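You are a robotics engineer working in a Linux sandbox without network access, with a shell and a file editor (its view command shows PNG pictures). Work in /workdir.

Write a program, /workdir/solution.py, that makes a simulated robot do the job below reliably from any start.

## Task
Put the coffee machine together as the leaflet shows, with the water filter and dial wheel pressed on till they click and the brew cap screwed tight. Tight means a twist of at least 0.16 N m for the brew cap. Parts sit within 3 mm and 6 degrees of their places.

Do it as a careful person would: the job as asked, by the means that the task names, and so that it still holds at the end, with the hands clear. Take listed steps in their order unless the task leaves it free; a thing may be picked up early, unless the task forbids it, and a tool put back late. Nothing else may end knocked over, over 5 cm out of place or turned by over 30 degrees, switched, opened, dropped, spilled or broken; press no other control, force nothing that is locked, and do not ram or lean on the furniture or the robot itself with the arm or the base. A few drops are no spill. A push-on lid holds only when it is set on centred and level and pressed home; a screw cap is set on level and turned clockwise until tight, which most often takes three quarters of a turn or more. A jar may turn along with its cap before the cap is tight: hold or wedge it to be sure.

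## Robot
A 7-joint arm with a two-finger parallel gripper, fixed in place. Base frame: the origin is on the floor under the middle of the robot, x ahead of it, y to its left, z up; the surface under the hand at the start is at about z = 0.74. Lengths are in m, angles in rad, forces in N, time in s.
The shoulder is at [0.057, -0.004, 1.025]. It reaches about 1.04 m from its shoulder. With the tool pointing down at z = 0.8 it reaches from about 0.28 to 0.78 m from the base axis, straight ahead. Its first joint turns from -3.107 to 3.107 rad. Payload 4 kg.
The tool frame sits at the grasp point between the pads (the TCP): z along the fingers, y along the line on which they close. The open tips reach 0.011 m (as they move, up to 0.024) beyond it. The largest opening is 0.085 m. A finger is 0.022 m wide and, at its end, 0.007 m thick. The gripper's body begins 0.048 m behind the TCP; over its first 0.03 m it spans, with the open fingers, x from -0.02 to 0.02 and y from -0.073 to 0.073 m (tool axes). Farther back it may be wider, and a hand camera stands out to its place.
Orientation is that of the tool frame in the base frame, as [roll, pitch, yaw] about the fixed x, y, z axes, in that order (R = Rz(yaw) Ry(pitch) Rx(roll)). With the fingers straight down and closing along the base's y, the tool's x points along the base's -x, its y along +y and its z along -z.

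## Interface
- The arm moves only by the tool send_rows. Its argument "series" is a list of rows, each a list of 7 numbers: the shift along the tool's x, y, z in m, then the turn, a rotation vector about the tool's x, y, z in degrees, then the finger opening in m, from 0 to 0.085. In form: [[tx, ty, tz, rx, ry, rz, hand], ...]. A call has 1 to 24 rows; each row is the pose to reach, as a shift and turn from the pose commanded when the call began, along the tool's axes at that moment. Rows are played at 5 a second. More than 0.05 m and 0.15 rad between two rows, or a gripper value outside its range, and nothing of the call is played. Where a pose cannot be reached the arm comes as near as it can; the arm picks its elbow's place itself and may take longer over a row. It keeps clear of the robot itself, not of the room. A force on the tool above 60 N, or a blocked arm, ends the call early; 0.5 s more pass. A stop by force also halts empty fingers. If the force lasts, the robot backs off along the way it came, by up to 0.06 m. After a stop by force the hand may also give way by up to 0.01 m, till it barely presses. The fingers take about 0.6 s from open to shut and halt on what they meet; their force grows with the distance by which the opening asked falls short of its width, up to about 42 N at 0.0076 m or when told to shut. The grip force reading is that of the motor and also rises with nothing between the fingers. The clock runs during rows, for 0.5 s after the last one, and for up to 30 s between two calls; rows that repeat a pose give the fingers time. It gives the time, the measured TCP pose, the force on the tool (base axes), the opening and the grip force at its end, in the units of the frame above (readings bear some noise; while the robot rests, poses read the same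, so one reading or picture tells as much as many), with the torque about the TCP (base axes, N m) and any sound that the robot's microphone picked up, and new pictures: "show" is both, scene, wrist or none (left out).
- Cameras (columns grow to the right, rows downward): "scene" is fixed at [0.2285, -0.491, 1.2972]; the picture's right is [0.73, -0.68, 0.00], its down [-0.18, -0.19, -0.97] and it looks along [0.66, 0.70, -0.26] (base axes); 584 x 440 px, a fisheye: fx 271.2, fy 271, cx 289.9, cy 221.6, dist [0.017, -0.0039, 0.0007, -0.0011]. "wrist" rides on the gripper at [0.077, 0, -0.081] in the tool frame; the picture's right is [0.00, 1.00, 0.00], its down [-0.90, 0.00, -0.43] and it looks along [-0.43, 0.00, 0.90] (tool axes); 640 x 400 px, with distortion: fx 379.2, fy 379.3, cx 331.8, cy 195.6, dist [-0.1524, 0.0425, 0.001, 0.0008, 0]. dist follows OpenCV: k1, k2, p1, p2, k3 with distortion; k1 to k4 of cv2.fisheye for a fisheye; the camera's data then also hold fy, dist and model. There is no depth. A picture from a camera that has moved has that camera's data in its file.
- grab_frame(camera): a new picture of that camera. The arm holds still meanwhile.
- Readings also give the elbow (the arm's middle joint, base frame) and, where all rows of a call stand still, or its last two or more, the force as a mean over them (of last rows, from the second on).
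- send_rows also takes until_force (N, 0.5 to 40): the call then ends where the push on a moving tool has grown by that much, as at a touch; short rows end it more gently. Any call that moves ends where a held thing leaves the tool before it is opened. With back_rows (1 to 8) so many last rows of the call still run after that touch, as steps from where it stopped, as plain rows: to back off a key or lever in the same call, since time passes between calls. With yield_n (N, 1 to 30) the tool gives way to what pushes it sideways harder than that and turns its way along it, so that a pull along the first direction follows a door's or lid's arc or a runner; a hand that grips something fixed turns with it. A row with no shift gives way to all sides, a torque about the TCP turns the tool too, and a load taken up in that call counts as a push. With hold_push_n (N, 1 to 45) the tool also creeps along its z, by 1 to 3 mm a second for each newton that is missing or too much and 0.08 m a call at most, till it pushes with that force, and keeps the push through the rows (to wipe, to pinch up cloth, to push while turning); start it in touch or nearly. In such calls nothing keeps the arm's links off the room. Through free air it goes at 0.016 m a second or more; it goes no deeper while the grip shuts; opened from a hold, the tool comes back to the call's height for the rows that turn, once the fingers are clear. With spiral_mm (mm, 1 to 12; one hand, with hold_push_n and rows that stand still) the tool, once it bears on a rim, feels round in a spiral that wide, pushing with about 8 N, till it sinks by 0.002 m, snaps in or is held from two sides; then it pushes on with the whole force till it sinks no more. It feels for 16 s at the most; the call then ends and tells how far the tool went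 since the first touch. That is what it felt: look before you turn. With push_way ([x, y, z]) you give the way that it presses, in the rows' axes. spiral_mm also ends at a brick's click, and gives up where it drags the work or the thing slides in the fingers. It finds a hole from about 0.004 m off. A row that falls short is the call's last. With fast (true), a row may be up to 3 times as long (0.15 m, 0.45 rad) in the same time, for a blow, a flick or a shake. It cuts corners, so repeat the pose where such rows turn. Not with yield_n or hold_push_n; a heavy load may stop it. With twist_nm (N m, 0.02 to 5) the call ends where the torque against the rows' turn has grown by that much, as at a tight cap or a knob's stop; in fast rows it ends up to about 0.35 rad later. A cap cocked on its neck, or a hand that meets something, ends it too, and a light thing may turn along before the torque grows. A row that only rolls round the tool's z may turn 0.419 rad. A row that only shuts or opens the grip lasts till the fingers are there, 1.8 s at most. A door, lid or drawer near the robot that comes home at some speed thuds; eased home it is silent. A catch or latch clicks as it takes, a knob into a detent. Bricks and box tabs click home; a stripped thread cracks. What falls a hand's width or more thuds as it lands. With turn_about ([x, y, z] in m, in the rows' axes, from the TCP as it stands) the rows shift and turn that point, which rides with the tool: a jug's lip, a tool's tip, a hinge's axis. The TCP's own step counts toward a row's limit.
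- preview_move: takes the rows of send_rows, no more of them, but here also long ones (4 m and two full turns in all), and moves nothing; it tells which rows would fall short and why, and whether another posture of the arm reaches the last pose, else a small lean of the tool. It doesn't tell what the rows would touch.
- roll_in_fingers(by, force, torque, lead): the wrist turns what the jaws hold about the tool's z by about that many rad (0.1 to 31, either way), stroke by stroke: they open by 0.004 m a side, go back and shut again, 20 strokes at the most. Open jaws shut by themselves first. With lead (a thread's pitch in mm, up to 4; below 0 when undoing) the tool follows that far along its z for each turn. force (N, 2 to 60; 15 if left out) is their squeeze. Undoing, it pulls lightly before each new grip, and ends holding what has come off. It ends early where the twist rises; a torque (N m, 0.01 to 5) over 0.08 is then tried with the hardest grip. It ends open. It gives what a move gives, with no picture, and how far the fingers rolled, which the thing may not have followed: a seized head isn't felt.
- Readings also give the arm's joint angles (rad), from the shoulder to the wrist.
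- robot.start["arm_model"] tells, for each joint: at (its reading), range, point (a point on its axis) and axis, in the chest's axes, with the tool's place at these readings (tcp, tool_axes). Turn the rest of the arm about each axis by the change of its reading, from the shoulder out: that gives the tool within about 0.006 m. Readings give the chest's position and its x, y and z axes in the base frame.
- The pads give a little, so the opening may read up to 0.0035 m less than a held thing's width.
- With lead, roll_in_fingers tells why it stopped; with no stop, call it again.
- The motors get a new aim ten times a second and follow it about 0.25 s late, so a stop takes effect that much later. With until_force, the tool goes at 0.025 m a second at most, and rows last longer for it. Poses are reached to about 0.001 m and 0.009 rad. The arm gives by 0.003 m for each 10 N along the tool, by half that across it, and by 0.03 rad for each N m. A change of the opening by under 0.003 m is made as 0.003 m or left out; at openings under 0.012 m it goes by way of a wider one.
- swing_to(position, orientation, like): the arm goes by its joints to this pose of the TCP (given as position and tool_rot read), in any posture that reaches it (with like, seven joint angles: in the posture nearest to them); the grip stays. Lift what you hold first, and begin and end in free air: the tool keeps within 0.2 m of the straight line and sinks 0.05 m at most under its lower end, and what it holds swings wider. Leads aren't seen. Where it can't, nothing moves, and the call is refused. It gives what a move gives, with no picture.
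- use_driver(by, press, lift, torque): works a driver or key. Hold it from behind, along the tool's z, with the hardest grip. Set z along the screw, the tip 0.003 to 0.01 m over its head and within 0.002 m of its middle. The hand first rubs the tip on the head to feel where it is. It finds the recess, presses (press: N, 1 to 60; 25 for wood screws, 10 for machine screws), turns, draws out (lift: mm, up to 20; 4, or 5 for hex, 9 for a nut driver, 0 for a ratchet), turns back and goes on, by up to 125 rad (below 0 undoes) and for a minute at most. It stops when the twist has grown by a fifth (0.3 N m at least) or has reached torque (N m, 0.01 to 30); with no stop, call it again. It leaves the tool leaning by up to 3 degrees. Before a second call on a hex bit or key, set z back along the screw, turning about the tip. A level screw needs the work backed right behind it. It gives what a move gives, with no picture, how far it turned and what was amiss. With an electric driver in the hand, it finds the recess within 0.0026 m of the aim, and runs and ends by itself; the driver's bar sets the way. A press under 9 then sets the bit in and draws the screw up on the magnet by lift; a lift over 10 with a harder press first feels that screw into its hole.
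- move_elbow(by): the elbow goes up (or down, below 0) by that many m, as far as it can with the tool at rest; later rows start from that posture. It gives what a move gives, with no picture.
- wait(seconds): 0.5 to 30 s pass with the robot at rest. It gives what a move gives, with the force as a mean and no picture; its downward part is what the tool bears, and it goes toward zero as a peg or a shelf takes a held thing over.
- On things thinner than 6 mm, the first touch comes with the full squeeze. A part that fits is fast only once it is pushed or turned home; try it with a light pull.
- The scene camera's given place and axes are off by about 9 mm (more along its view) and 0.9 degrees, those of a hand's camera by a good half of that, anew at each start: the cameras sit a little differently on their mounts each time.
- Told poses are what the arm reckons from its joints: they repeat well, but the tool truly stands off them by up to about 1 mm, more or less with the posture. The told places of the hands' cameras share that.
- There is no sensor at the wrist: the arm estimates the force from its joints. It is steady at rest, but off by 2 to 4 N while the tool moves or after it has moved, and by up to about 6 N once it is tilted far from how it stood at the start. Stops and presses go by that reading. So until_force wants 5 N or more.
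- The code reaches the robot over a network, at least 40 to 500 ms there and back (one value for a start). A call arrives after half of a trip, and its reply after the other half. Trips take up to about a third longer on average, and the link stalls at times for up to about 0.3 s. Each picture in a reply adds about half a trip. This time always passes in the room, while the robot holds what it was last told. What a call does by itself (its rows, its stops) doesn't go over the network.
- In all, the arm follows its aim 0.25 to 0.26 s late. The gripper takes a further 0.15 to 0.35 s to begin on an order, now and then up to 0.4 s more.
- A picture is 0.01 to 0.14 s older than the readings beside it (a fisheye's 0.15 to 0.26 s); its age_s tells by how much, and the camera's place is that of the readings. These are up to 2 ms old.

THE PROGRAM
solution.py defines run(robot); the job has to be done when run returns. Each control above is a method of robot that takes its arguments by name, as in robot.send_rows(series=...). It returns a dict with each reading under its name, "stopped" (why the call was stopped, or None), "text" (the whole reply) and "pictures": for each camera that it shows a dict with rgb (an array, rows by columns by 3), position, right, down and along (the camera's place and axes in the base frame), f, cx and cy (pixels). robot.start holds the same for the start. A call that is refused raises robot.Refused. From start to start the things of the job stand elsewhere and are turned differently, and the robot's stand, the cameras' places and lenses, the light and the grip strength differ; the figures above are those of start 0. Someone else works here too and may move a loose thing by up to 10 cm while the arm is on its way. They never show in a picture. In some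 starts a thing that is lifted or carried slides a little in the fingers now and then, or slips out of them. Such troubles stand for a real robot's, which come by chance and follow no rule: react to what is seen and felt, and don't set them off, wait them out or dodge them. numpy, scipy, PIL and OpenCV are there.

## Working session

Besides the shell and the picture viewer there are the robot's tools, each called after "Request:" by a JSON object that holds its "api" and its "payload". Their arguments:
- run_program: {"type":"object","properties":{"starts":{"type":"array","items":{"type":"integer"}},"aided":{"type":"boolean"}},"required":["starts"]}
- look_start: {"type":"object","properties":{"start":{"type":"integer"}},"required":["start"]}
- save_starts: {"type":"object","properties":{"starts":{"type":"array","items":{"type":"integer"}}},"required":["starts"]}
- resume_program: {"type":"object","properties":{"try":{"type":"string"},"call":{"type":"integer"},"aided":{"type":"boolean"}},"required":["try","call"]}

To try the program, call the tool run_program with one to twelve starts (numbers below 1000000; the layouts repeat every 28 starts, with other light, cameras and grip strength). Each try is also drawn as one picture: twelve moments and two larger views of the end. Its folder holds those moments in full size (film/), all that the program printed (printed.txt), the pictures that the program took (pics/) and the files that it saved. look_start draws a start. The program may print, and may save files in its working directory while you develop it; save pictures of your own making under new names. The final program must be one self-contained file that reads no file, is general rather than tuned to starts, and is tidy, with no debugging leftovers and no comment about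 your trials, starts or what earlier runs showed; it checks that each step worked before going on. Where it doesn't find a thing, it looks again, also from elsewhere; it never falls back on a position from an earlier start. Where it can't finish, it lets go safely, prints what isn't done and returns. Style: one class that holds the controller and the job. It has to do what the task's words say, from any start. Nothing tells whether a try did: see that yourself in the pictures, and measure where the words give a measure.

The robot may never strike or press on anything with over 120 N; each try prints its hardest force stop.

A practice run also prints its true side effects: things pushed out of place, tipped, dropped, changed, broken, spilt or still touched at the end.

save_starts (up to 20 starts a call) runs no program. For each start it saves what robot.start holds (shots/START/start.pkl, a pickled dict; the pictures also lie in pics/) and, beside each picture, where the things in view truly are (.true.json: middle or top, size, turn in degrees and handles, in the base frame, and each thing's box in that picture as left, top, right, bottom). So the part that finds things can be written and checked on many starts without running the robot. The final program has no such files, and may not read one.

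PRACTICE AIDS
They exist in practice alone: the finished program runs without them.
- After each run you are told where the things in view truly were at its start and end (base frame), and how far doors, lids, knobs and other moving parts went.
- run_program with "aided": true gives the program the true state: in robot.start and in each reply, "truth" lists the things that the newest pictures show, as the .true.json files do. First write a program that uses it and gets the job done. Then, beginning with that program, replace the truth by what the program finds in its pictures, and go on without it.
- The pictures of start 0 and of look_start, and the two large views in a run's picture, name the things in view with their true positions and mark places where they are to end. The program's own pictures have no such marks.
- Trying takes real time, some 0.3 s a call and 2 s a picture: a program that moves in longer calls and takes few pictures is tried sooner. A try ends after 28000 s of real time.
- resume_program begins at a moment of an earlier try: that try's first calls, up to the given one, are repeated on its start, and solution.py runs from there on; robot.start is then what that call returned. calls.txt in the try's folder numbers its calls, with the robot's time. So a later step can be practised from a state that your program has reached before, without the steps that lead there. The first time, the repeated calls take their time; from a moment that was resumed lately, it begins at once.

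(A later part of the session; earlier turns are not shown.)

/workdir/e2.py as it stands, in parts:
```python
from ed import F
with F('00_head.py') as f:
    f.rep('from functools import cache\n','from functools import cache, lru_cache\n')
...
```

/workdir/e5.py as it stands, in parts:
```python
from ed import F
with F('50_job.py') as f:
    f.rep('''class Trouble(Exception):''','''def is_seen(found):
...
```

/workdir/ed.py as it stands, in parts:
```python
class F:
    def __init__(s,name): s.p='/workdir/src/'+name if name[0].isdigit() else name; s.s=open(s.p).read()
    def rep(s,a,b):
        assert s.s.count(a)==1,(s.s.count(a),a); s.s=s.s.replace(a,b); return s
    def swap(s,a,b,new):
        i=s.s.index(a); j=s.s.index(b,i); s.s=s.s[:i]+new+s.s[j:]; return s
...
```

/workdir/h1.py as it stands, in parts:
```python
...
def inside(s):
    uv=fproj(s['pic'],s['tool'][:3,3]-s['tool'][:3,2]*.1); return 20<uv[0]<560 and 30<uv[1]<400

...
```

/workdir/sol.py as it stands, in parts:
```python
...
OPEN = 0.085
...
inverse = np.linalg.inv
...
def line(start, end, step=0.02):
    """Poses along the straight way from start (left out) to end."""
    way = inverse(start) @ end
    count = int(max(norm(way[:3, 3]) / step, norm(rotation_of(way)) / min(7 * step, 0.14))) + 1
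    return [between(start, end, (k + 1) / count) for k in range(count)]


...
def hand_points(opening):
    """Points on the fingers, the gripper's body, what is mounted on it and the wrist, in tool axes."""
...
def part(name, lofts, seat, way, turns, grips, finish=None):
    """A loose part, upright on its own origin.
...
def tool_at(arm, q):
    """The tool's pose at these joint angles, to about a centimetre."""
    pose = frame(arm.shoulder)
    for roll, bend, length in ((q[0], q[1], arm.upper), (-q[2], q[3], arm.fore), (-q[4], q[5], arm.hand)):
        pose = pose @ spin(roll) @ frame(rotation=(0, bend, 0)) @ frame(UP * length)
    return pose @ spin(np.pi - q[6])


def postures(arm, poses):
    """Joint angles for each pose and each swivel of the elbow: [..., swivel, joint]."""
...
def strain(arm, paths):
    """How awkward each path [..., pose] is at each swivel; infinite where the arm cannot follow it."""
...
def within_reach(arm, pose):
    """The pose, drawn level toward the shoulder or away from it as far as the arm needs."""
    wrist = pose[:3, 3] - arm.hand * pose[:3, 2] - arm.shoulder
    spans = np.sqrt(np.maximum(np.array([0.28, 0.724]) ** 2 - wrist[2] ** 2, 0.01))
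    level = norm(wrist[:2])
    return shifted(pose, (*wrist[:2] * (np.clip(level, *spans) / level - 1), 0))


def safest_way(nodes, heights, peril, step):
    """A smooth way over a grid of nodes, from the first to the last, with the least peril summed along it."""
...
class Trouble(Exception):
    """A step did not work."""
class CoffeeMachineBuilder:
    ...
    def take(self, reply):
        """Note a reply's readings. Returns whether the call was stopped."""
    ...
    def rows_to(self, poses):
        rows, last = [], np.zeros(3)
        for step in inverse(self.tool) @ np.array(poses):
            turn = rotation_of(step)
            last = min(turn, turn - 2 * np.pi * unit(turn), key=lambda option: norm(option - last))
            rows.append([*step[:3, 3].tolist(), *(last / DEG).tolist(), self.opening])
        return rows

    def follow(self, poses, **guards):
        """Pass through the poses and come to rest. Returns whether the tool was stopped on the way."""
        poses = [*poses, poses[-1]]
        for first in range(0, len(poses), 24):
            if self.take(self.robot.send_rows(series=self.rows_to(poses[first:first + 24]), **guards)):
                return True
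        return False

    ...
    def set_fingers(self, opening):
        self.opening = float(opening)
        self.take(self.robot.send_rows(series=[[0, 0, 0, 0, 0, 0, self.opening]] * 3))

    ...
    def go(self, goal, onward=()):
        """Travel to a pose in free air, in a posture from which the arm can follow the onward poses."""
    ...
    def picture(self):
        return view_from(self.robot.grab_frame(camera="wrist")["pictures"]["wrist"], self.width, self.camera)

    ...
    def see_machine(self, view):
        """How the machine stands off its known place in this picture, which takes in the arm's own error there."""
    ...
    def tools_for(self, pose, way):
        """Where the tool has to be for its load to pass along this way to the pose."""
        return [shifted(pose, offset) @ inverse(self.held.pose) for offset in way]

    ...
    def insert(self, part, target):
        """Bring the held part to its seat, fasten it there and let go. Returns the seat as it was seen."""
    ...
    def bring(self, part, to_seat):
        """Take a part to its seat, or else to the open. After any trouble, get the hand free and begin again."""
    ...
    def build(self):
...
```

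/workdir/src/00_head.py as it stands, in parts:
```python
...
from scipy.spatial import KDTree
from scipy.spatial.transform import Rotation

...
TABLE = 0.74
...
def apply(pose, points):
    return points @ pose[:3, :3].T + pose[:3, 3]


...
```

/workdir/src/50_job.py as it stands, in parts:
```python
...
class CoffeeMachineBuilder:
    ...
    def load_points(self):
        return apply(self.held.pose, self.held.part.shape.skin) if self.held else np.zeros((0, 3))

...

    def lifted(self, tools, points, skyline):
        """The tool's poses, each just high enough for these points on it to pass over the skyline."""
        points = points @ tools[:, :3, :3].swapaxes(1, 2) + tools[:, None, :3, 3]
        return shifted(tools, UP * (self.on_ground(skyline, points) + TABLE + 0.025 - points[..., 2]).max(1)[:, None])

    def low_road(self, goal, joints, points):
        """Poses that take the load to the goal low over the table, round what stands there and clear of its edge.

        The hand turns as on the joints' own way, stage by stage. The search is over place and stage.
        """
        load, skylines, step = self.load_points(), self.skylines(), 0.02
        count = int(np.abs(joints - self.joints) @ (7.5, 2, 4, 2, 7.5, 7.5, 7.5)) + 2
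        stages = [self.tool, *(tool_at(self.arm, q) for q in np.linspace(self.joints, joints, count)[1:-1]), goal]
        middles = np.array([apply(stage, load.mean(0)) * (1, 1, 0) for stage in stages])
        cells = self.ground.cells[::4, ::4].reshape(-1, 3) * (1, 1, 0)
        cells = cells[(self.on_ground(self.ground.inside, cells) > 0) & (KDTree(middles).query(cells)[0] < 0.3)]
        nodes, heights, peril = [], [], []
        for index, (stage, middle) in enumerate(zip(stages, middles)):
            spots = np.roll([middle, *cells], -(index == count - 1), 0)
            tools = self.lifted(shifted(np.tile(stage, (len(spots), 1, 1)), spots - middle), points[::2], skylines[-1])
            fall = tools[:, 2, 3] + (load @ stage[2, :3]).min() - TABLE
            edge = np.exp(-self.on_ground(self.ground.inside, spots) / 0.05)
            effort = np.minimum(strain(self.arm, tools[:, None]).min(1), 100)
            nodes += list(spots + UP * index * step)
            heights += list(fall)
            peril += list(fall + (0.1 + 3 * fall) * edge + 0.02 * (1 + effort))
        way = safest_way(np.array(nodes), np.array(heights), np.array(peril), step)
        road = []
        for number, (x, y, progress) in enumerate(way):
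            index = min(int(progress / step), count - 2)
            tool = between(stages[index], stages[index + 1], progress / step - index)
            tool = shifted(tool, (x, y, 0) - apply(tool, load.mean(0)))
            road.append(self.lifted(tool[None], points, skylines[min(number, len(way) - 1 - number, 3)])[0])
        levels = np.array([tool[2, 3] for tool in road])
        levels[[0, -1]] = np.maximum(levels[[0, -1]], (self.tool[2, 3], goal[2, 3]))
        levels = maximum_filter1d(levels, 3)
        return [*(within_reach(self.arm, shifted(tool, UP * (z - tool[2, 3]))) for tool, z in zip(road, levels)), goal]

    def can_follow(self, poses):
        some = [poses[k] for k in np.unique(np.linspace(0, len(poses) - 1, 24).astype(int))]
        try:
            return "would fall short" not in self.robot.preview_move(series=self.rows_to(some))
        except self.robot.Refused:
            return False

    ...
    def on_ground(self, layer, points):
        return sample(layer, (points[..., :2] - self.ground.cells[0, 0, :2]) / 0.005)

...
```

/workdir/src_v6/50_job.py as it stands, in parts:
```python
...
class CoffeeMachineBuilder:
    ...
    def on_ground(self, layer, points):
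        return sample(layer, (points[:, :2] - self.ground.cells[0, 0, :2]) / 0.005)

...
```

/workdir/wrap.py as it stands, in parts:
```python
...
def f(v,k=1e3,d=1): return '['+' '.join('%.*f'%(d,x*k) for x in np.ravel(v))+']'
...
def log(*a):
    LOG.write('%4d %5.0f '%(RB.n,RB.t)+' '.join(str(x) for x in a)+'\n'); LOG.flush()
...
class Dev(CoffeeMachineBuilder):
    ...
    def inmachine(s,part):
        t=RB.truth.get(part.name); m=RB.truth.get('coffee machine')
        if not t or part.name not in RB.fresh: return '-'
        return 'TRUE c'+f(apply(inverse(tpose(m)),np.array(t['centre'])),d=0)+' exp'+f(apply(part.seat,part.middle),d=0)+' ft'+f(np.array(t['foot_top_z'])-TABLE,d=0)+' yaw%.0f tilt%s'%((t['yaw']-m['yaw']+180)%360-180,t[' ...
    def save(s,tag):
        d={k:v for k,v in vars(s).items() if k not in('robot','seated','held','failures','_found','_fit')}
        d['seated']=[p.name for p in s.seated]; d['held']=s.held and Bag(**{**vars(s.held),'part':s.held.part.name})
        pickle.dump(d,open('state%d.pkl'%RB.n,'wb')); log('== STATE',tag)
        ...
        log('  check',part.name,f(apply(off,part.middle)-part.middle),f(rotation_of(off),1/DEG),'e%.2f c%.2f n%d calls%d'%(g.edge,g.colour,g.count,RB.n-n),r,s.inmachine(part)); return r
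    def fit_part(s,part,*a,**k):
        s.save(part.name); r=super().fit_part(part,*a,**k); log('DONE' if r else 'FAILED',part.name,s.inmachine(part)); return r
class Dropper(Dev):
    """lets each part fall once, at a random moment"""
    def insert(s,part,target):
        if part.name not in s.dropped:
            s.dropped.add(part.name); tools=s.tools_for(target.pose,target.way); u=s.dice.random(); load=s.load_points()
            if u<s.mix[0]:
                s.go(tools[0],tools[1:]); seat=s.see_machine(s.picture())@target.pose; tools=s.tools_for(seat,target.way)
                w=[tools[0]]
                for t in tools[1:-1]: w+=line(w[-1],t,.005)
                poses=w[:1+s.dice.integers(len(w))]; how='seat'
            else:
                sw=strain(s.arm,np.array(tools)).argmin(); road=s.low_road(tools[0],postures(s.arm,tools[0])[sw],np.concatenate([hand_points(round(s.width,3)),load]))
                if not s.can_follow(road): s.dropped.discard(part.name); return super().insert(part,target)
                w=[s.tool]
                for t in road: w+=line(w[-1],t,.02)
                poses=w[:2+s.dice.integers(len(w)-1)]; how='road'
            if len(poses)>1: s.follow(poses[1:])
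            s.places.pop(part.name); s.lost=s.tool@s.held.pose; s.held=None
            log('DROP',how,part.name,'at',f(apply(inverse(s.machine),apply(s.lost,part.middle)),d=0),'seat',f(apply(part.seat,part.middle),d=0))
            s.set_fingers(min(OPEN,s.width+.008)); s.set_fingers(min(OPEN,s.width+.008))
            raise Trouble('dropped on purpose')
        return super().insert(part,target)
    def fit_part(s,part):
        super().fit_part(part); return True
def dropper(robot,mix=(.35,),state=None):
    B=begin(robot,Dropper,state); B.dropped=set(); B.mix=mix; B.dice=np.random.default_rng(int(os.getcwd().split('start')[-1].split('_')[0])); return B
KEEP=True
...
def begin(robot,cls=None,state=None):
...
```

```bash
cd /workdir; cat > /tmp/e.py <<'EOF'
import sys; sys.path.insert(0,'/workdir')
from ed import F
with F('00_head.py') as f:
    f.rep('import Rotation','import Rotation, Slerp')
with F('50_job.py') as f:
    f.swap('    def lifted(','    def can_follow(','''    def low_road(self, goal, joints, points):
        """Poses that take the load to the goal low over the table, round what stands there and clear of its edge.

        The hand turns as on the joints' own way. A node of the search is the load's x and y and how far that turn is.
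        """
        load, skylines, step = self.load_points(), self.skylines(), 0.02
        turns = step * np.arange(int(np.abs(joints - self.joints) @ (7.5, 2, 4, 2, 7.5, 7.5, 7.5)) + 2)
        own_way = [self.tool, *(tool_at(self.arm, q) for q in np.linspace(self.joints, joints, len(turns))[1:-1]), goal]
        turning = Slerp(turns, Rotation.from_matrix(np.array(own_way)[:, :3, :3]))
        ends = np.array([(*apply(tool, load.mean(0))[:2], turn) for tool, turn in ((self.tool, 0), (goal, turns[-1]))])

        def tools_at(nodes, widest):
            tools = np.tile(np.eye(4), (len(nodes), 1, 1))
            tools[:, :3, :3] = turning(np.clip(nodes[:, 2], 0, turns[-1])).as_matrix()
            tools[:, :3, 3] = nodes - tools[:, :3, :3] @ load.mean(0)
            for tool, from_end in zip(tools, KDTree(ends).query(nodes)[0]):
                spots, skyline = apply(tool, points), skylines[min(int(from_end / 0.015), widest)]
                tool[2, 3] += (self.on_ground(skyline, spots) - spots[:, 2]).max() + TABLE + 0.025
            return tools
        cells = self.ground.cells[::4, ::4][self.ground.inside[::4, ::4] > 0][:, :2]
        cells = cells[KDTree(np.linspace(*ends[:, :2], 20)).query(cells)[0] < 0.3]
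        nodes = np.array([ends[0], *((x, y, turn) for turn, (x, y) in product(turns, cells)), ends[1]])
        tools = tools_at(nodes, 5)
        fall = tools[:, 2, 3] + (tools[:, 2, :3] @ load[::12].T).min(1) - TABLE
        edge = np.concatenate([np.exp(-self.on_ground(self.ground.inside, some) / 0.05) for some in np.array_split(nodes, 20)])
        effort = np.concatenate([strain(self.arm, some[:, None]).min(1) for some in np.array_split(tools, 20)])
        peril = fall + (0.1 + 3 * fall) * edge + 0.02 * (1 + np.minimum(effort, 100))
        road = tools_at(safest_way(nodes, fall, peril, step), 3)
        road[[0, -1], 2, 3] = np.maximum(road[[0, -1], 2, 3], (self.tool[2, 3], goal[2, 3]))
        road[:, 2, 3] = maximum_filter1d(road[:, 2, 3], 3)
        return [*(within_reach(self.arm, tool) for tool in road), goal]

''')
    f.rep('''(points[..., :2] - self.ground''','''(points[:, :2] - self.ground''')
EOF
python3 /tmp/e.py; python3 build.py; cat > rs3.py <<'EOF'
import re,numpy as np
L=open('o0.txt').read().splitlines()+open('o1.txt').read().splitlines(); N=[]
for l in L:
    m=re.search(r'([\d.]+)s n(\d+) gap(-?\d+) s([\d.inf]+) in(\d+) \| (.*) >',l)
    if not m: print(l); continue
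    t,n,g,s,i=map(float,m.groups()[:5]); H=np.array(m.group(6).split(),float); N.append((n,t))
    low=any(k in l for k in ('bin','cup','grid','wheel','tank ',' st ')) and 'lid' not in l
    if (g<8 and 'cap' not in l) or s>3 or i<25 or (low and H.max()>130) or n>66: print(l[:150])
print(len(N),np.percentile(N,(10,50,90,100),axis=0).T)
EOF
export OMP_NUM_THREADS=1; (timeout 560 python3 rs2.py 0 4 5 7 8 9 10 11 12 13 14 15 > o0.txt 2>&1 & timeout 560 python3 rs2.py 17 19 21 18 20 22 23 24 25 26 27 > o1.txt 2>&1; wait); python3 rs3.py
```

```text
0 rip cup  2.0s n67 gap15 s1.0 in53 | 30 25 25 25 25 25 25 25 25 25 25 25 25 25 27 27 69 76 59 49 25 24 25 28 39 42 46 58 64 69 68 54 41 >35
8 rip cup  1.0s n34 gap15 s1.1 in120 | 30 25 26 26 27 54 108 136 135 110 77 41 41 41 41 41 35 >35
180 MB
18 ule bin  0.7s n24 gap13 s0.1 in11 | 30 38 38 38 37 37 40 65 76 76 58 28 >28
18 capsule st 0.8s n34 gap2 s1.0 in100 | 57 112 160 160 159 148 123 89 46 25 25 24 25 25 25 25 20 >20
24 ule bin  1.4s n29 gap6 s0.0 in121 | 30 25 56 56 56 56 75 76 77 77 66 67 62 42 >28
24 l wheel  1.1s n40 gap5 s2.2 in57 | 50 71 59 47 79 95 95 72 71 42 41 40 40 39 40 40 40 58 66 60 >60
26  filter st 1.9s n52 gap3 s1.6 in107 | 52 100 154 160 160 147 147 102 57 57 47 50 50 31 25 25 25 25 25 25 25 25 25 25 25 20 >20
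168 MB
284 [[19.  30.  44.  67. ]
 [ 0.5  0.9  1.6  2.5]]
```

```bash
cd /workdir; cat > /tmp/e.py <<'EOF'
import sys; sys.path.insert(0,'/workdir')
from ed import F
with F('50_job.py') as f:
    f.swap('        cells = self.ground.cells[::4, ::4][','        road[[0, -1]','''
        def rate(nodes):
            tools = tools_at(nodes, 5)
            fall = tools[:, 2, 3] + (tools[:, 2, :3] @ load.T).min(1) - TABLE
            edge = (0.03 / (0.01 + self.on_ground(self.ground.inside, nodes))) ** 2
            effort = np.minimum(strain(self.arm, tools[:, None]).min(1), 100)
            return fall, fall + (0.1 + 3 * fall) * edge + 0.02 * (1 + effort)
        cells = self.ground.cells[::4, ::4, :2].reshape(-1, 2)
        cells = cells[KDTree(np.linspace(*ends[:, :2], 20)).query(cells)[0] < 0.27]
        grid = np.array([ends[0], *((x, y, turn) for turn, (x, y) in product(turns, cells)), ends[1]])
        falls, perils = np.concatenate([rate(nodes) for nodes in np.array_split(grid, len(turns))], 1)
        road = tools_at(safest_way(grid, falls, perils, step), 3)
''')
with F('/workdir/wrap.py') as f:
    f.rep('''    def fit_part(s,part,*a,**k):
        s.save(part.name); r=super().fit_part(part,*a,**k); log('DONE' if r else 'FAILED',part.name,s.inmachine(part)); return r
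''','''    def bring(s,part,to_seat):
        s.save(part.name); r=super().bring(part,to_seat); log(('DONE' if to_seat else 'CLEARED') if r else 'FAILED',part.name,s.inmachine(part)); return r
    def low_road(s,*a):
        r=super().low_road(*a); L=s.load_points(); log('  road n%d'%len(r),' '.join('%d'%((apply(t,L)[:,2].min()-TABLE)*1e3) for t in r[::3])); return r
''')
    f.swap('class Dropper','def dropper','''class Dropper(Dev):
    """lets each part fall once, at a random moment"""
    def insert(s,part,target):
        if part.name not in s.dropped:
            s.dropped.add(part.name); tools=s.tools_for(target.pose,target.way); u=s.dice.random(); load=s.load_points()
            if u<s.mix[0]:
                s.go(tools[0],tools[1:]); seat=s.see_machine(s.picture())@target.pose; tools=s.tools_for(seat,target.way)
                w=[tools[0]]
                for t in tools[1:-1]: w+=line(w[-1],t,.005)
                k=s.dice.integers(len(w)); how='seat'; w+=[w[-1]]*2
            else:
                sw=strain(s.arm,np.array(tools)).argmin(); road=s.low_road(tools[0],postures(s.arm,tools[0])[sw],np.concatenate([hand_points(round(s.width,3)),load]))
                if not s.can_follow(road): s.dropped.discard(part.name); return super().insert(part,target)
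                w=[s.tool]
                for t in road: w+=line(w[-1],t,.03)
                k=s.dice.integers(len(w)); how='road'; w+=[w[-1]]*2
            if k>3: s.follow(w[1:k-2])
            poses=w[max(1,k-2):k+3]; held=s.held; s.held=None; rows=s.rows_to(poses); s.opening=min(OPEN,s.width+.005)
            for r in rows[-3:]: r[6]=s.opening
            s.take(s.robot.send_rows(series=rows))
            s.places.pop(part.name); s.lost=s.tool@held.pose
            log('DROP',how,part.name,'at',f(apply(inverse(s.machine),apply(s.lost,part.middle)),d=0),'seat',f(apply(part.seat,part.middle),d=0))
            s.set_fingers(s.opening)
            raise Trouble('dropped on purpose')
        return super().insert(part,target)
''')
    f.rep('mix=(.35,)','mix=(.15,)')
EOF
python3 /tmp/e.py; python3 build.py; grep -n '.\{121,\}' sol.py; OMP_NUM_THREADS=1 timeout 500 python3 rs2.py 0 | cut -c1-140
cat > solution.py <<'EOF'
import sys; sys.path.insert(0,'/workdir')
import wrap
def run(robot): wrap.begin(robot).build()
EOF
```

```text
0 ule bin  2.2s n49 gap13 s2.4 in57 | 30 25 25 25 25 25 25 25 39 39 39 56 56 56 62 102 119 160 160 160 160 160 107 55 >28
0 rip cup  2.7s n66 gap15 s1.0 in53 | 30 25 25 25 25 25 25 25 25 25 25 25 25 25 27 27 69 76 59 49 25 25 32 34 41 42 50 60 66 69 68 41 35 >35
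0 ip grid  2.6s n63 gap15 s1.6 in54 | 30 25 25 25 25 25 25 25 25 25 25 25 25 25 25 25 25 25 25 25 25 25 65 108 135 160 160 160 160 129 82 >5
0 l wheel  0.6s n19 gap18 s0.1 in97 | 30 34 31 31 31 33 41 67 67 >60
0 er tank  0.7s n18 gap14 s0.0 in233 | 30 25 25 25 41 41 41 41 35 >35
0  filter st 1.0s n34 gap20 s0.1 in43 | 30 25 26 26 26 26 26 26 26 25 25 25 25 25 25 26 20 >20
0  filter  1.1s n35 gap18 s0.0 in110 | 30 25 25 25 25 25 25 25 25 25 25 25 32 89 147 147 147 >138
0 ank lid  0.8s n26 gap18 s0.0 in172 | 30 25 24 25 25 25 41 65 87 127 147 147 140 >140
0 chamber  0.7s n25 gap18 s0.0 in113 | 30 25 25 25 25 25 30 82 134 167 167 167 >160
0 capsule  0.5s n23 gap19 s0.6 in45 | 30 25 25 24 25 63 107 141 169 183 183 >177
0 rew cap  0.3s n18 gap5 s0.0 in68 | 30 25 46 102 159 180 200 200 180 >180
0 e spout  1.5s n42 gap18 s0.0 in104 | 30 25 25 25 25 25 25 25 25 25 25 25 24 41 72 74 104 143 160 160 153 >153
166 MB
```

Request:
{"api": "run_program", "payload": {"starts": [54,50,58,62,49,28,36,46], "aided": true}}

```text
start 54: the program ran to its end; ended at 1910 s after 554 calls; force stops 0; side effects: none; picture: runs/024_start54/film.png
truly, at the start (base frame, m): coffee machine middle [0.446, 0.393, 0.811], turned -43.0 degrees; capsule bin middle [0.362, 0.615, 0.762], turned 141.0 degrees; drip cup middle [0.143, 0.7, 0.756], turned 126.0 degrees; drip grid middle [0.032, 0.59, 0.747], turned -35.0 degrees; water tank middle [0.48, 0.154, 0.797], turned 52.0 degrees; tank lid middle [0.624, 0.187, 0.752], turned 27.0 degrees; brew chamber middle [0.116, 0.509, 0.764], turned 148.0 degrees; coffee capsule middle [0.294, 0.707, 0.755], turned -92.0 degrees; coffee spout middle [0.645, 0.33, 0.756], turned -98.0 degrees; water filter middle [0.563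, 0.518, 0.758], turned -34.0 degrees; brew cap middle [0.205, 0.578, 0.766], turned -161.0 degrees; dial wheel middle [0.731, 0.269, 0.749], turned 99.0 degrees
truly, at the end (base frame, m): coffee machine middle [0.446, 0.393, 0.811], turned -43.0 degrees; drip cup middle [0.362, 0.379, 0.763], turned 137.0 degrees; drip grid middle [0.362, 0.379, 0.78], turned -43.0 degrees; water tank middle [0.538, 0.405, 0.804], turned 137.0 degrees; tank lid middle [0.624, 0.187, 0.752], turned 27.0 degrees; brew chamber middle [0.116, 0.509, 0.764], turned 148.0 degrees; coffee capsule middle [0.294, 0.707, 0.755], turned -92.0 degrees; coffee spout middle [0.645, 0.33, 0.756], turned -98.0 degrees; water filter middle [0.487, 0.563, 0.758], turned 58.0 degrees; brew cap middle [0.205, 0.578, 0.766], turned -161.0 degrees; dial wheel middle [0.454, 0.309, 0.78], turned -146.0 degrees; leaflet middle [0.477, 0.827, 0.873], turned -47.0 degrees
water filter: it is no longer where it was
water filter: no grasp is free
water filter: no grasp is free
water filter: no grasp is free
water filter: no grasp is free
water filter: no grasp is free
water filter: no grasp is free
water filter: no grasp is free
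water filter: no grasp is free
water filter: no grasp is free
water filter: no grasp is free
water filter: no grasp is free
water filter: no grasp is free
water filter: no grasp is free
water filter: no grasp is free
water filter: no grasp is free
water filter: no grasp is free
water filter: no grasp is free
water filter: no grasp is free
water filter: no grasp is free
water filter: no grasp is free
water filter: no grasp is free
water filter: no grasp is free
water filter: no grasp is free
water filter: no grasp is free
water filter: no grasp is free
water filter: no grasp is free
water filter: no grasp is free
Not done: water filter, tank lid, brew chamber, coffee capsule, brew cap, coffee spout.

start 50: the program ran to its end; ended at 1621 s after 668 calls; force stops 0; side effects: none; picture: runs/024_start50/film.png
truly, at the start (base frame, m): coffee machine middle [0.449, -0.008, 0.811], turned -86.0 degrees; capsule bin middle [0.388, 0.188, 0.762], turned -162.0 degrees; drip cup middle [0.358, 0.501, 0.756], turned -49.0 degrees; drip grid middle [0.341, 0.302, 0.747], turned -159.0 degrees; water tank middle [0.757, -0.059, 0.797], turned -89.0 degrees; tank lid middle [0.584, -0.246, 0.752], turned 111.0 degrees; brew chamber middle [0.502, 0.163, 0.764], turned 79.0 degrees; coffee capsule middle [0.279, 0.134, 0.755], turned 90.0 degrees; coffee spout middle [0.636, -0.023, 0.756], turned -20.0 degrees; water filter middle [0.329, -0.206, 0.758], turned -176.0 degrees; brew cap middle [0.473, 0.35, 0.766], turned 63.0 degrees; dial wheel middle [0.301, -0.27, 0.749], turned -52.0 degrees
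truly, at the end (base frame, m): coffee machine middle [0.449, -0.008, 0.811], turned -87.0 degrees; capsule bin middle [0.455, 0.044, 0.79], turned -87.0 degrees; drip cup middle [0.379, 0.041, 0.763], turned 93.0 degrees; drip grid middle [0.38, 0.041, 0.78], turned 93.0 degrees; water tank middle [0.525, -0.062, 0.804], turned -87.0 degrees; tank lid middle [0.525, -0.062, 0.868], turned 93.0 degrees; coffee spout middle [0.413, 0.042, 0.874], turned -87.0 degrees; water filter middle [0.525, -0.062, 0.801], turned -163.0 degrees; brew cap middle [0.516, 0.048, 0.901], turned -103.0 degrees; dial wheel middle [0.397, -0.074, 0.78], turned -176.0 degrees
drip cup: it slipped out of the fingers
drip cup: it is no longer where it was
drip cup: it has slid in the fingers
drip grid: it has slid in the fingers
dial wheel: it has slid in the fingers
dial wheel: it slipped out of the fingers
water tank: it has slid in the fingers
brew chamber: it slipped out of the fingers
brew cap: it slipped out of the fingers
The coffee machine is put together.

start 58: the program ran to its end; ended at 982 s after 431 calls; force stops 0; side effects: none; picture: runs/024_start58/film.png
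truly, at the start (base frame, m): coffee machine middle [0.463, -0.083, 0.811], turned -90.0 degrees; capsule bin middle [0.346, 0.097, 0.762], turned 118.0 degrees; drip cup middle [0.611, 0.341, 0.756], turned -16.0 degrees; drip grid middle [0.388, 0.228, 0.747], turned -20.0 degrees; water tank middle [0.599, -0.312, 0.797], turned -5.0 degrees; tank lid middle [0.58, -0.417, 0.752], turned 150.0 degrees; brew chamber middle [0.692, -0.053, 0.764], turned 136.0 degrees; coffee capsule middle [0.31, 0.273, 0.755], turned 119.0 degrees; coffee spout middle [0.306, -0.105, 0.756], turned 14.0 degrees; water filter middle [0.632, -0.18, 0.758], turned -96.0 degrees; brew cap middle [0.554, 0.16, 0.766], turned 59.0 degrees; dial wheel middle [0.337, -0.334, 0.749], turned -116.0 degrees
truly, at the end (base frame, m): coffee machine middle [0.463, -0.083, 0.811], turned -90.0 degrees; capsule bin middle [0.473, -0.032, 0.79], turned -90.0 degrees; drip cup middle [0.397, -0.031, 0.763], turned -90.0 degrees; drip grid middle [0.397, -0.032, 0.78], turned -90.0 degrees; water tank middle [0.535, -0.143, 0.804], turned -91.0 degrees; tank lid middle [0.536, -0.142, 0.868], turned 90.0 degrees; coffee spout middle [0.43, -0.031, 0.874], turned -90.0 degrees; water filter middle [0.535, -0.143, 0.801], turned 179.0 degrees; brew cap middle [0.534, -0.031, 0.901], turned 15.0 degrees; dial wheel middle [0.407, -0.146, 0.78], turned 39.0 degrees
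The coffee machine is put together.

start 62: the program ran to its end; ended at 2041 s after 814 calls; force stops 0; side effects: none; picture: runs/024_start62/film.png
truly, at the start (base frame, m): coffee machine middle [0.693, -0.17, 0.811], turned -22.0 degrees; capsule bin middle [0.358, 0.227, 0.762], turned 136.0 degrees; drip cup middle [0.603, 0.138, 0.756], turned -121.0 degrees; drip grid middle [0.354, 0.349, 0.747], turned -115.0 degrees; water tank middle [0.396, -0.378, 0.797], turned 118.0 degrees; tank lid middle [0.438, -0.496, 0.752], turned -43.0 degrees; brew chamber middle [0.475, 0.009, 0.764], turned -3.0 degrees; coffee capsule middle [0.356, 0.055, 0.755], turned 159.0 degrees; coffee spout middle [0.442, -0.058, 0.756], turned 116.0 degrees; water filter middle [0.558, -0.437, 0.758], turned -102.0 degrees; brew cap middle [0.482, 0.131, 0.766], turned -72.0 degrees; dial wheel middle [0.463, -0.154, 0.749], turned 75.0 degrees
truly, at the end (base frame, m): coffee machine middle [0.693, -0.17, 0.811], turned -22.0 degrees; capsule bin middle [0.649, -0.142, 0.79], turned -22.0 degrees; drip cup middle [0.619, -0.212, 0.763], turned 158.0 degrees; drip grid middle [0.619, -0.211, 0.78], turned -22.0 degrees; water tank middle [0.776, -0.125, 0.804], turned 158.0 degrees; tank lid middle [0.776, -0.125, 0.868], turned -22.0 degrees; coffee spout middle [0.632, -0.181, 0.874], turned -22.0 degrees; water filter middle [0.776, -0.125, 0.801], turned 143.0 degrees; brew cap middle [0.672, -0.086, 0.901], turned -5.0 degrees; dial wheel middle [0.73, -0.246, 0.78], turned -35.0 degrees
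drip grid: it is no longer where it was
drip grid: it slipped out of the fingers
dial wheel: it slipped out of the fingers
dial wheel: it is no longer where it was
dial wheel: the fingers missed it
dial wheel: it is no longer where it was
dial wheel: the fingers missed it
dial wheel: it is no longer where it was
dial wheel: it is no longer where it was
water filter: it has slid in the fingers
brew chamber: it has slid in the fingers
The coffee machine is put together.

start 49: the program ran to its end; ended at 973 s after 491 calls; force stops 0; side effects: none; picture: runs/024_start49/film.png
truly, at the start (base frame, m): coffee machine middle [0.447, 0.013, 0.811], turned -90.0 degrees; capsule bin middle [0.262, 0.039, 0.762], turned 16.0 degrees; drip cup middle [0.57, 0.323, 0.756], turned 41.0 degrees; drip grid middle [0.398, 0.389, 0.747], turned 31.0 degrees; water tank middle [0.681, -0.21, 0.797], turned -176.0 degrees; tank lid middle [0.356, -0.193, 0.752], turned -7.0 degrees; brew chamber middle [0.391, 0.277, 0.764], turned -81.0 degrees; coffee capsule middle [0.498, 0.54, 0.755], turned 121.0 degrees; coffee spout middle [0.604, 0.032, 0.756], turned 21.0 degrees; water filter middle [0.63, -0.104, 0.758], turned -63.0 degrees; brew cap middle [0.288, 0.335, 0.766], turned 44.0 degrees; dial wheel middle [0.674, -0.359, 0.749], turned -6.0 degrees
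truly, at the end (base frame, m): coffee machine middle [0.447, 0.013, 0.811], turned -90.0 degrees; capsule bin middle [0.456, 0.065, 0.79], turned -90.0 degrees; drip cup middle [0.38, 0.065, 0.763], turned -90.0 degrees; drip grid middle [0.379, 0.065, 0.78], turned 90.0 degrees; water tank middle [0.52, -0.046, 0.804], turned 90.0 degrees; tank lid middle [0.52, -0.046, 0.868], turned -90.0 degrees; coffee spout middle [0.414, 0.065, 0.874], turned -90.0 degrees; brew cap middle [0.517, 0.065, 0.901], turned -120.0 degrees; dial wheel middle [0.391, -0.05, 0.78], turned 84.0 degrees
dial wheel: it has slid in the fingers
The coffee machine is put together.

start 28: the program ran to its end; ended at 1231 s after 539 calls; force stops 0; side effects: none; picture: runs/024_start28/film.png
truly, at the start (base frame, m): coffee machine middle [0.426, -0.056, 0.811], turned -71.0 degrees; capsule bin middle [0.395, 0.453, 0.762], turned 109.0 degrees; drip cup middle [0.442, 0.184, 0.756], turned -113.0 degrees; drip grid middle [0.448, 0.316, 0.747], turned 79.0 degrees; water tank middle [0.503, -0.27, 0.797], turned 11.0 degrees; tank lid middle [0.47, -0.477, 0.752], turned 119.0 degrees; brew chamber middle [0.612, 0.344, 0.764], turned -76.0 degrees; coffee capsule middle [0.315, 0.149, 0.755], turned 47.0 degrees; coffee spout middle [0.587, -0.385, 0.756], turned 112.0 degrees; water filter middle [0.315, -0.28, 0.758], turned -76.0 degrees; brew cap middle [0.653, 0.116, 0.766], turned 59.0 degrees; dial wheel middle [0.495, -0.387, 0.749], turned 15.0 degrees
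truly, at the end (base frame, m): coffee machine middle [0.426, -0.055, 0.811], turned -71.0 degrees; capsule bin middle [0.418, -0.003, 0.79], turned -71.0 degrees; drip cup middle [0.345, -0.028, 0.763], turned 109.0 degrees; drip grid middle [0.345, -0.029, 0.78], turned 109.0 degrees; water tank middle [0.513, -0.088, 0.804], turned -71.0 degrees; tank lid middle [0.513, -0.089, 0.868], turned 109.0 degrees; coffee spout middle [0.378, -0.018, 0.874], turned -71.0 degrees; water filter middle [0.513, -0.088, 0.801], turned -162.0 degrees; brew cap middle [0.475, 0.017, 0.901], turned -72.0 degrees; dial wheel middle [0.394, -0.133, 0.78], turned 79.0 degrees
capsule bin: it has slid in the fingers
drip cup: it slipped out of the fingers
water tank: it has slid in the fingers
tank lid: it slipped out of the fingers
The coffee machine is put together.

start 36: the program ran to its end; ended at 1071 s after 493 calls; force stops 0; side effects: none; picture: runs/024_start36/film.png
truly, at the start (base frame, m): coffee machine middle [0.535, 0.138, 0.811], turned 10.0 degrees; capsule bin middle [0.316, 0.38, 0.762], turned -151.0 degrees; drip cup middle [0.339, 0.19, 0.756], turned -42.0 degrees; drip grid middle [0.416, 0.38, 0.747], turned -170.0 degrees; water tank middle [0.296, -0.02, 0.797], turned 18.0 degrees; tank lid middle [0.534, -0.071, 0.752], turned 27.0 degrees; brew chamber middle [0.605, 0.491, 0.764], turned 77.0 degrees; coffee capsule middle [0.358, 0.47, 0.755], turned -54.0 degrees; coffee spout middle [0.654, -0.049, 0.756], turned -127.0 degrees; water filter middle [0.527, -0.199, 0.758], turned -120.0 degrees; brew cap middle [0.555, 0.348, 0.766], turned -132.0 degrees; dial wheel middle [0.368, -0.136, 0.749], turned 11.0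 degrees; leaflet middle [0.796, 0.29, 0.873], turned -87.0 degrees
truly, at the end (base frame, m): coffee machine middle [0.535, 0.138, 0.811], turned 10.0 degrees; drip grid middle [0.495, 0.063, 0.78], turned -170.0 degrees; water tank middle [0.581, 0.219, 0.804], turned -170.0 degrees; tank lid middle [0.581, 0.218, 0.868], turned 10.0 degrees; coffee spout middle [0.489, 0.097, 0.874], turned 10.0 degrees; water filter middle [0.581, 0.219, 0.801], turned 102.0 degrees; brew cap middle [0.472, 0.199, 0.901], turned 90.0 degrees; dial wheel middle [0.606, 0.094, 0.78], turned -38.0 degrees; leaflet middle [0.796, 0.29, 0.873], turned -87.0 degrees
capsule bin: it has slid in the fingers
capsule bin: it is no longer where it was
The coffee machine is put together.

start 46: the program ran to its end; ended at 1133 s after 466 calls; force stops 0; side effects: none; picture: runs/024_start46/film.png
truly, at the start (base frame, m): coffee machine middle [0.411, 0.37, 0.811], turned -45.0 degrees; capsule bin middle [0.12, 0.38, 0.762], turned -96.0 degrees; drip cup middle [0.05, 0.632, 0.756], turned 80.0 degrees; drip grid middle [0.154, 0.502, 0.747], turned -159.0 degrees; water tank middle [0.796, 0.246, 0.797], turned -62.0 degrees; tank lid middle [0.53, 0.151, 0.752], turned 95.0 degrees; brew chamber middle [0.299, 0.654, 0.764], turned 38.0 degrees; coffee capsule middle [0.502, 0.498, 0.755], turned 117.0 degrees; coffee spout middle [0.672, 0.462, 0.756], turned -125.0 degrees; water filter middle [0.716, 0.069, 0.758], turned 61.0 degrees; brew cap middle [0.214, 0.305, 0.766], turned 61.0 degrees; dial wheel middle [0.709, 0.183, 0.749], turned 77.0 degrees
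truly, at the end (base frame, m): coffee machine middle [0.411, 0.37, 0.811], turned -45.0 degrees; capsule bin middle [0.38, 0.414, 0.79], turned -45.0 degrees; drip cup middle [0.326, 0.36, 0.763], turned 135.0 degrees; drip grid middle [0.326, 0.359, 0.78], turned 135.0 degrees; water tank middle [0.503, 0.379, 0.804], turned -45.0 degrees; tank lid middle [0.504, 0.379, 0.868], turned -45.0 degrees; coffee spout middle [0.35, 0.384, 0.874], turned -45.0 degrees; brew cap middle [0.424, 0.456, 0.901], turned -26.0 degrees; dial wheel middle [0.415, 0.286, 0.78], turned 120.0 degrees
coffee capsule: it is no longer where it was
The coffee machine is put together.
```

```bash
cd /workdir; ls; cp -r src src_v7; wc -l src/*; ls runs | tail -20
```

```text
P.pkl
P2.pkl
__pycache__
a.png
ab.py
b.png
bm.py
br.py
build.py
c.png
cal.pkl
cams.pkl
ck.py
core.py
cr.py
dev.py
e1.py
e2.py
e3.py
e4.py
e5.py
ed.py
ep.py
fin.py
fp.py
fq.py
fs.pkl
fs.py
fs2.py
gm.py
h1.py
hd.py
hn.py
lay.py
lay0.png
lay1.png
lf.py
m1.py
m2.py
m3.py
m4.py
m5.py
m_scene0.png
m_scene1.png
m_wrist0.png
m_wrist1.png
meas.py
mem.py
mm.py
mo.py
mont.py
mp.py
ns.py
o0.txt
o1.txt
off.py
pics
plans
rb.py
rd.py
reach.py
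recal.py
rect.py
rp.py
rs.py
rs2.py
rs3.py
runs
scn.py
shots
sm.py
sm.sh
sol.py
solution.py
sp.py
sp2.py
sp3.py
sp4.py
src
src_v1
src_v2
src_v3
src_v4
src_v5
src_v6
start0
t1.py
t10.py
t11.py
t12.py
t13.py
t14.py
t15.py
t16.py
t2.py
t3.py
t4.py
t5.py
t6.py
t7.py
t8.py
t9.py
tab.py
ur.py
view.py
vw.py
wrap.py
   97 src/00_head.py
  125 src/10_models.py
  105 src/20_parts.py
  281 src/30_vision.py
   87 src/40_arm.py
  677 src/50_job.py
  279 src/60_handle.py
 1651 total
019_start46
019_start47
019_start48
020_start25
021_start49
021_start50
021_start51
021_start52
021_start53
021_start54
021_start55
021_start56
024_start28
024_start36
024_start46
024_start49
024_start50
024_start54
024_start58
024_start62
```

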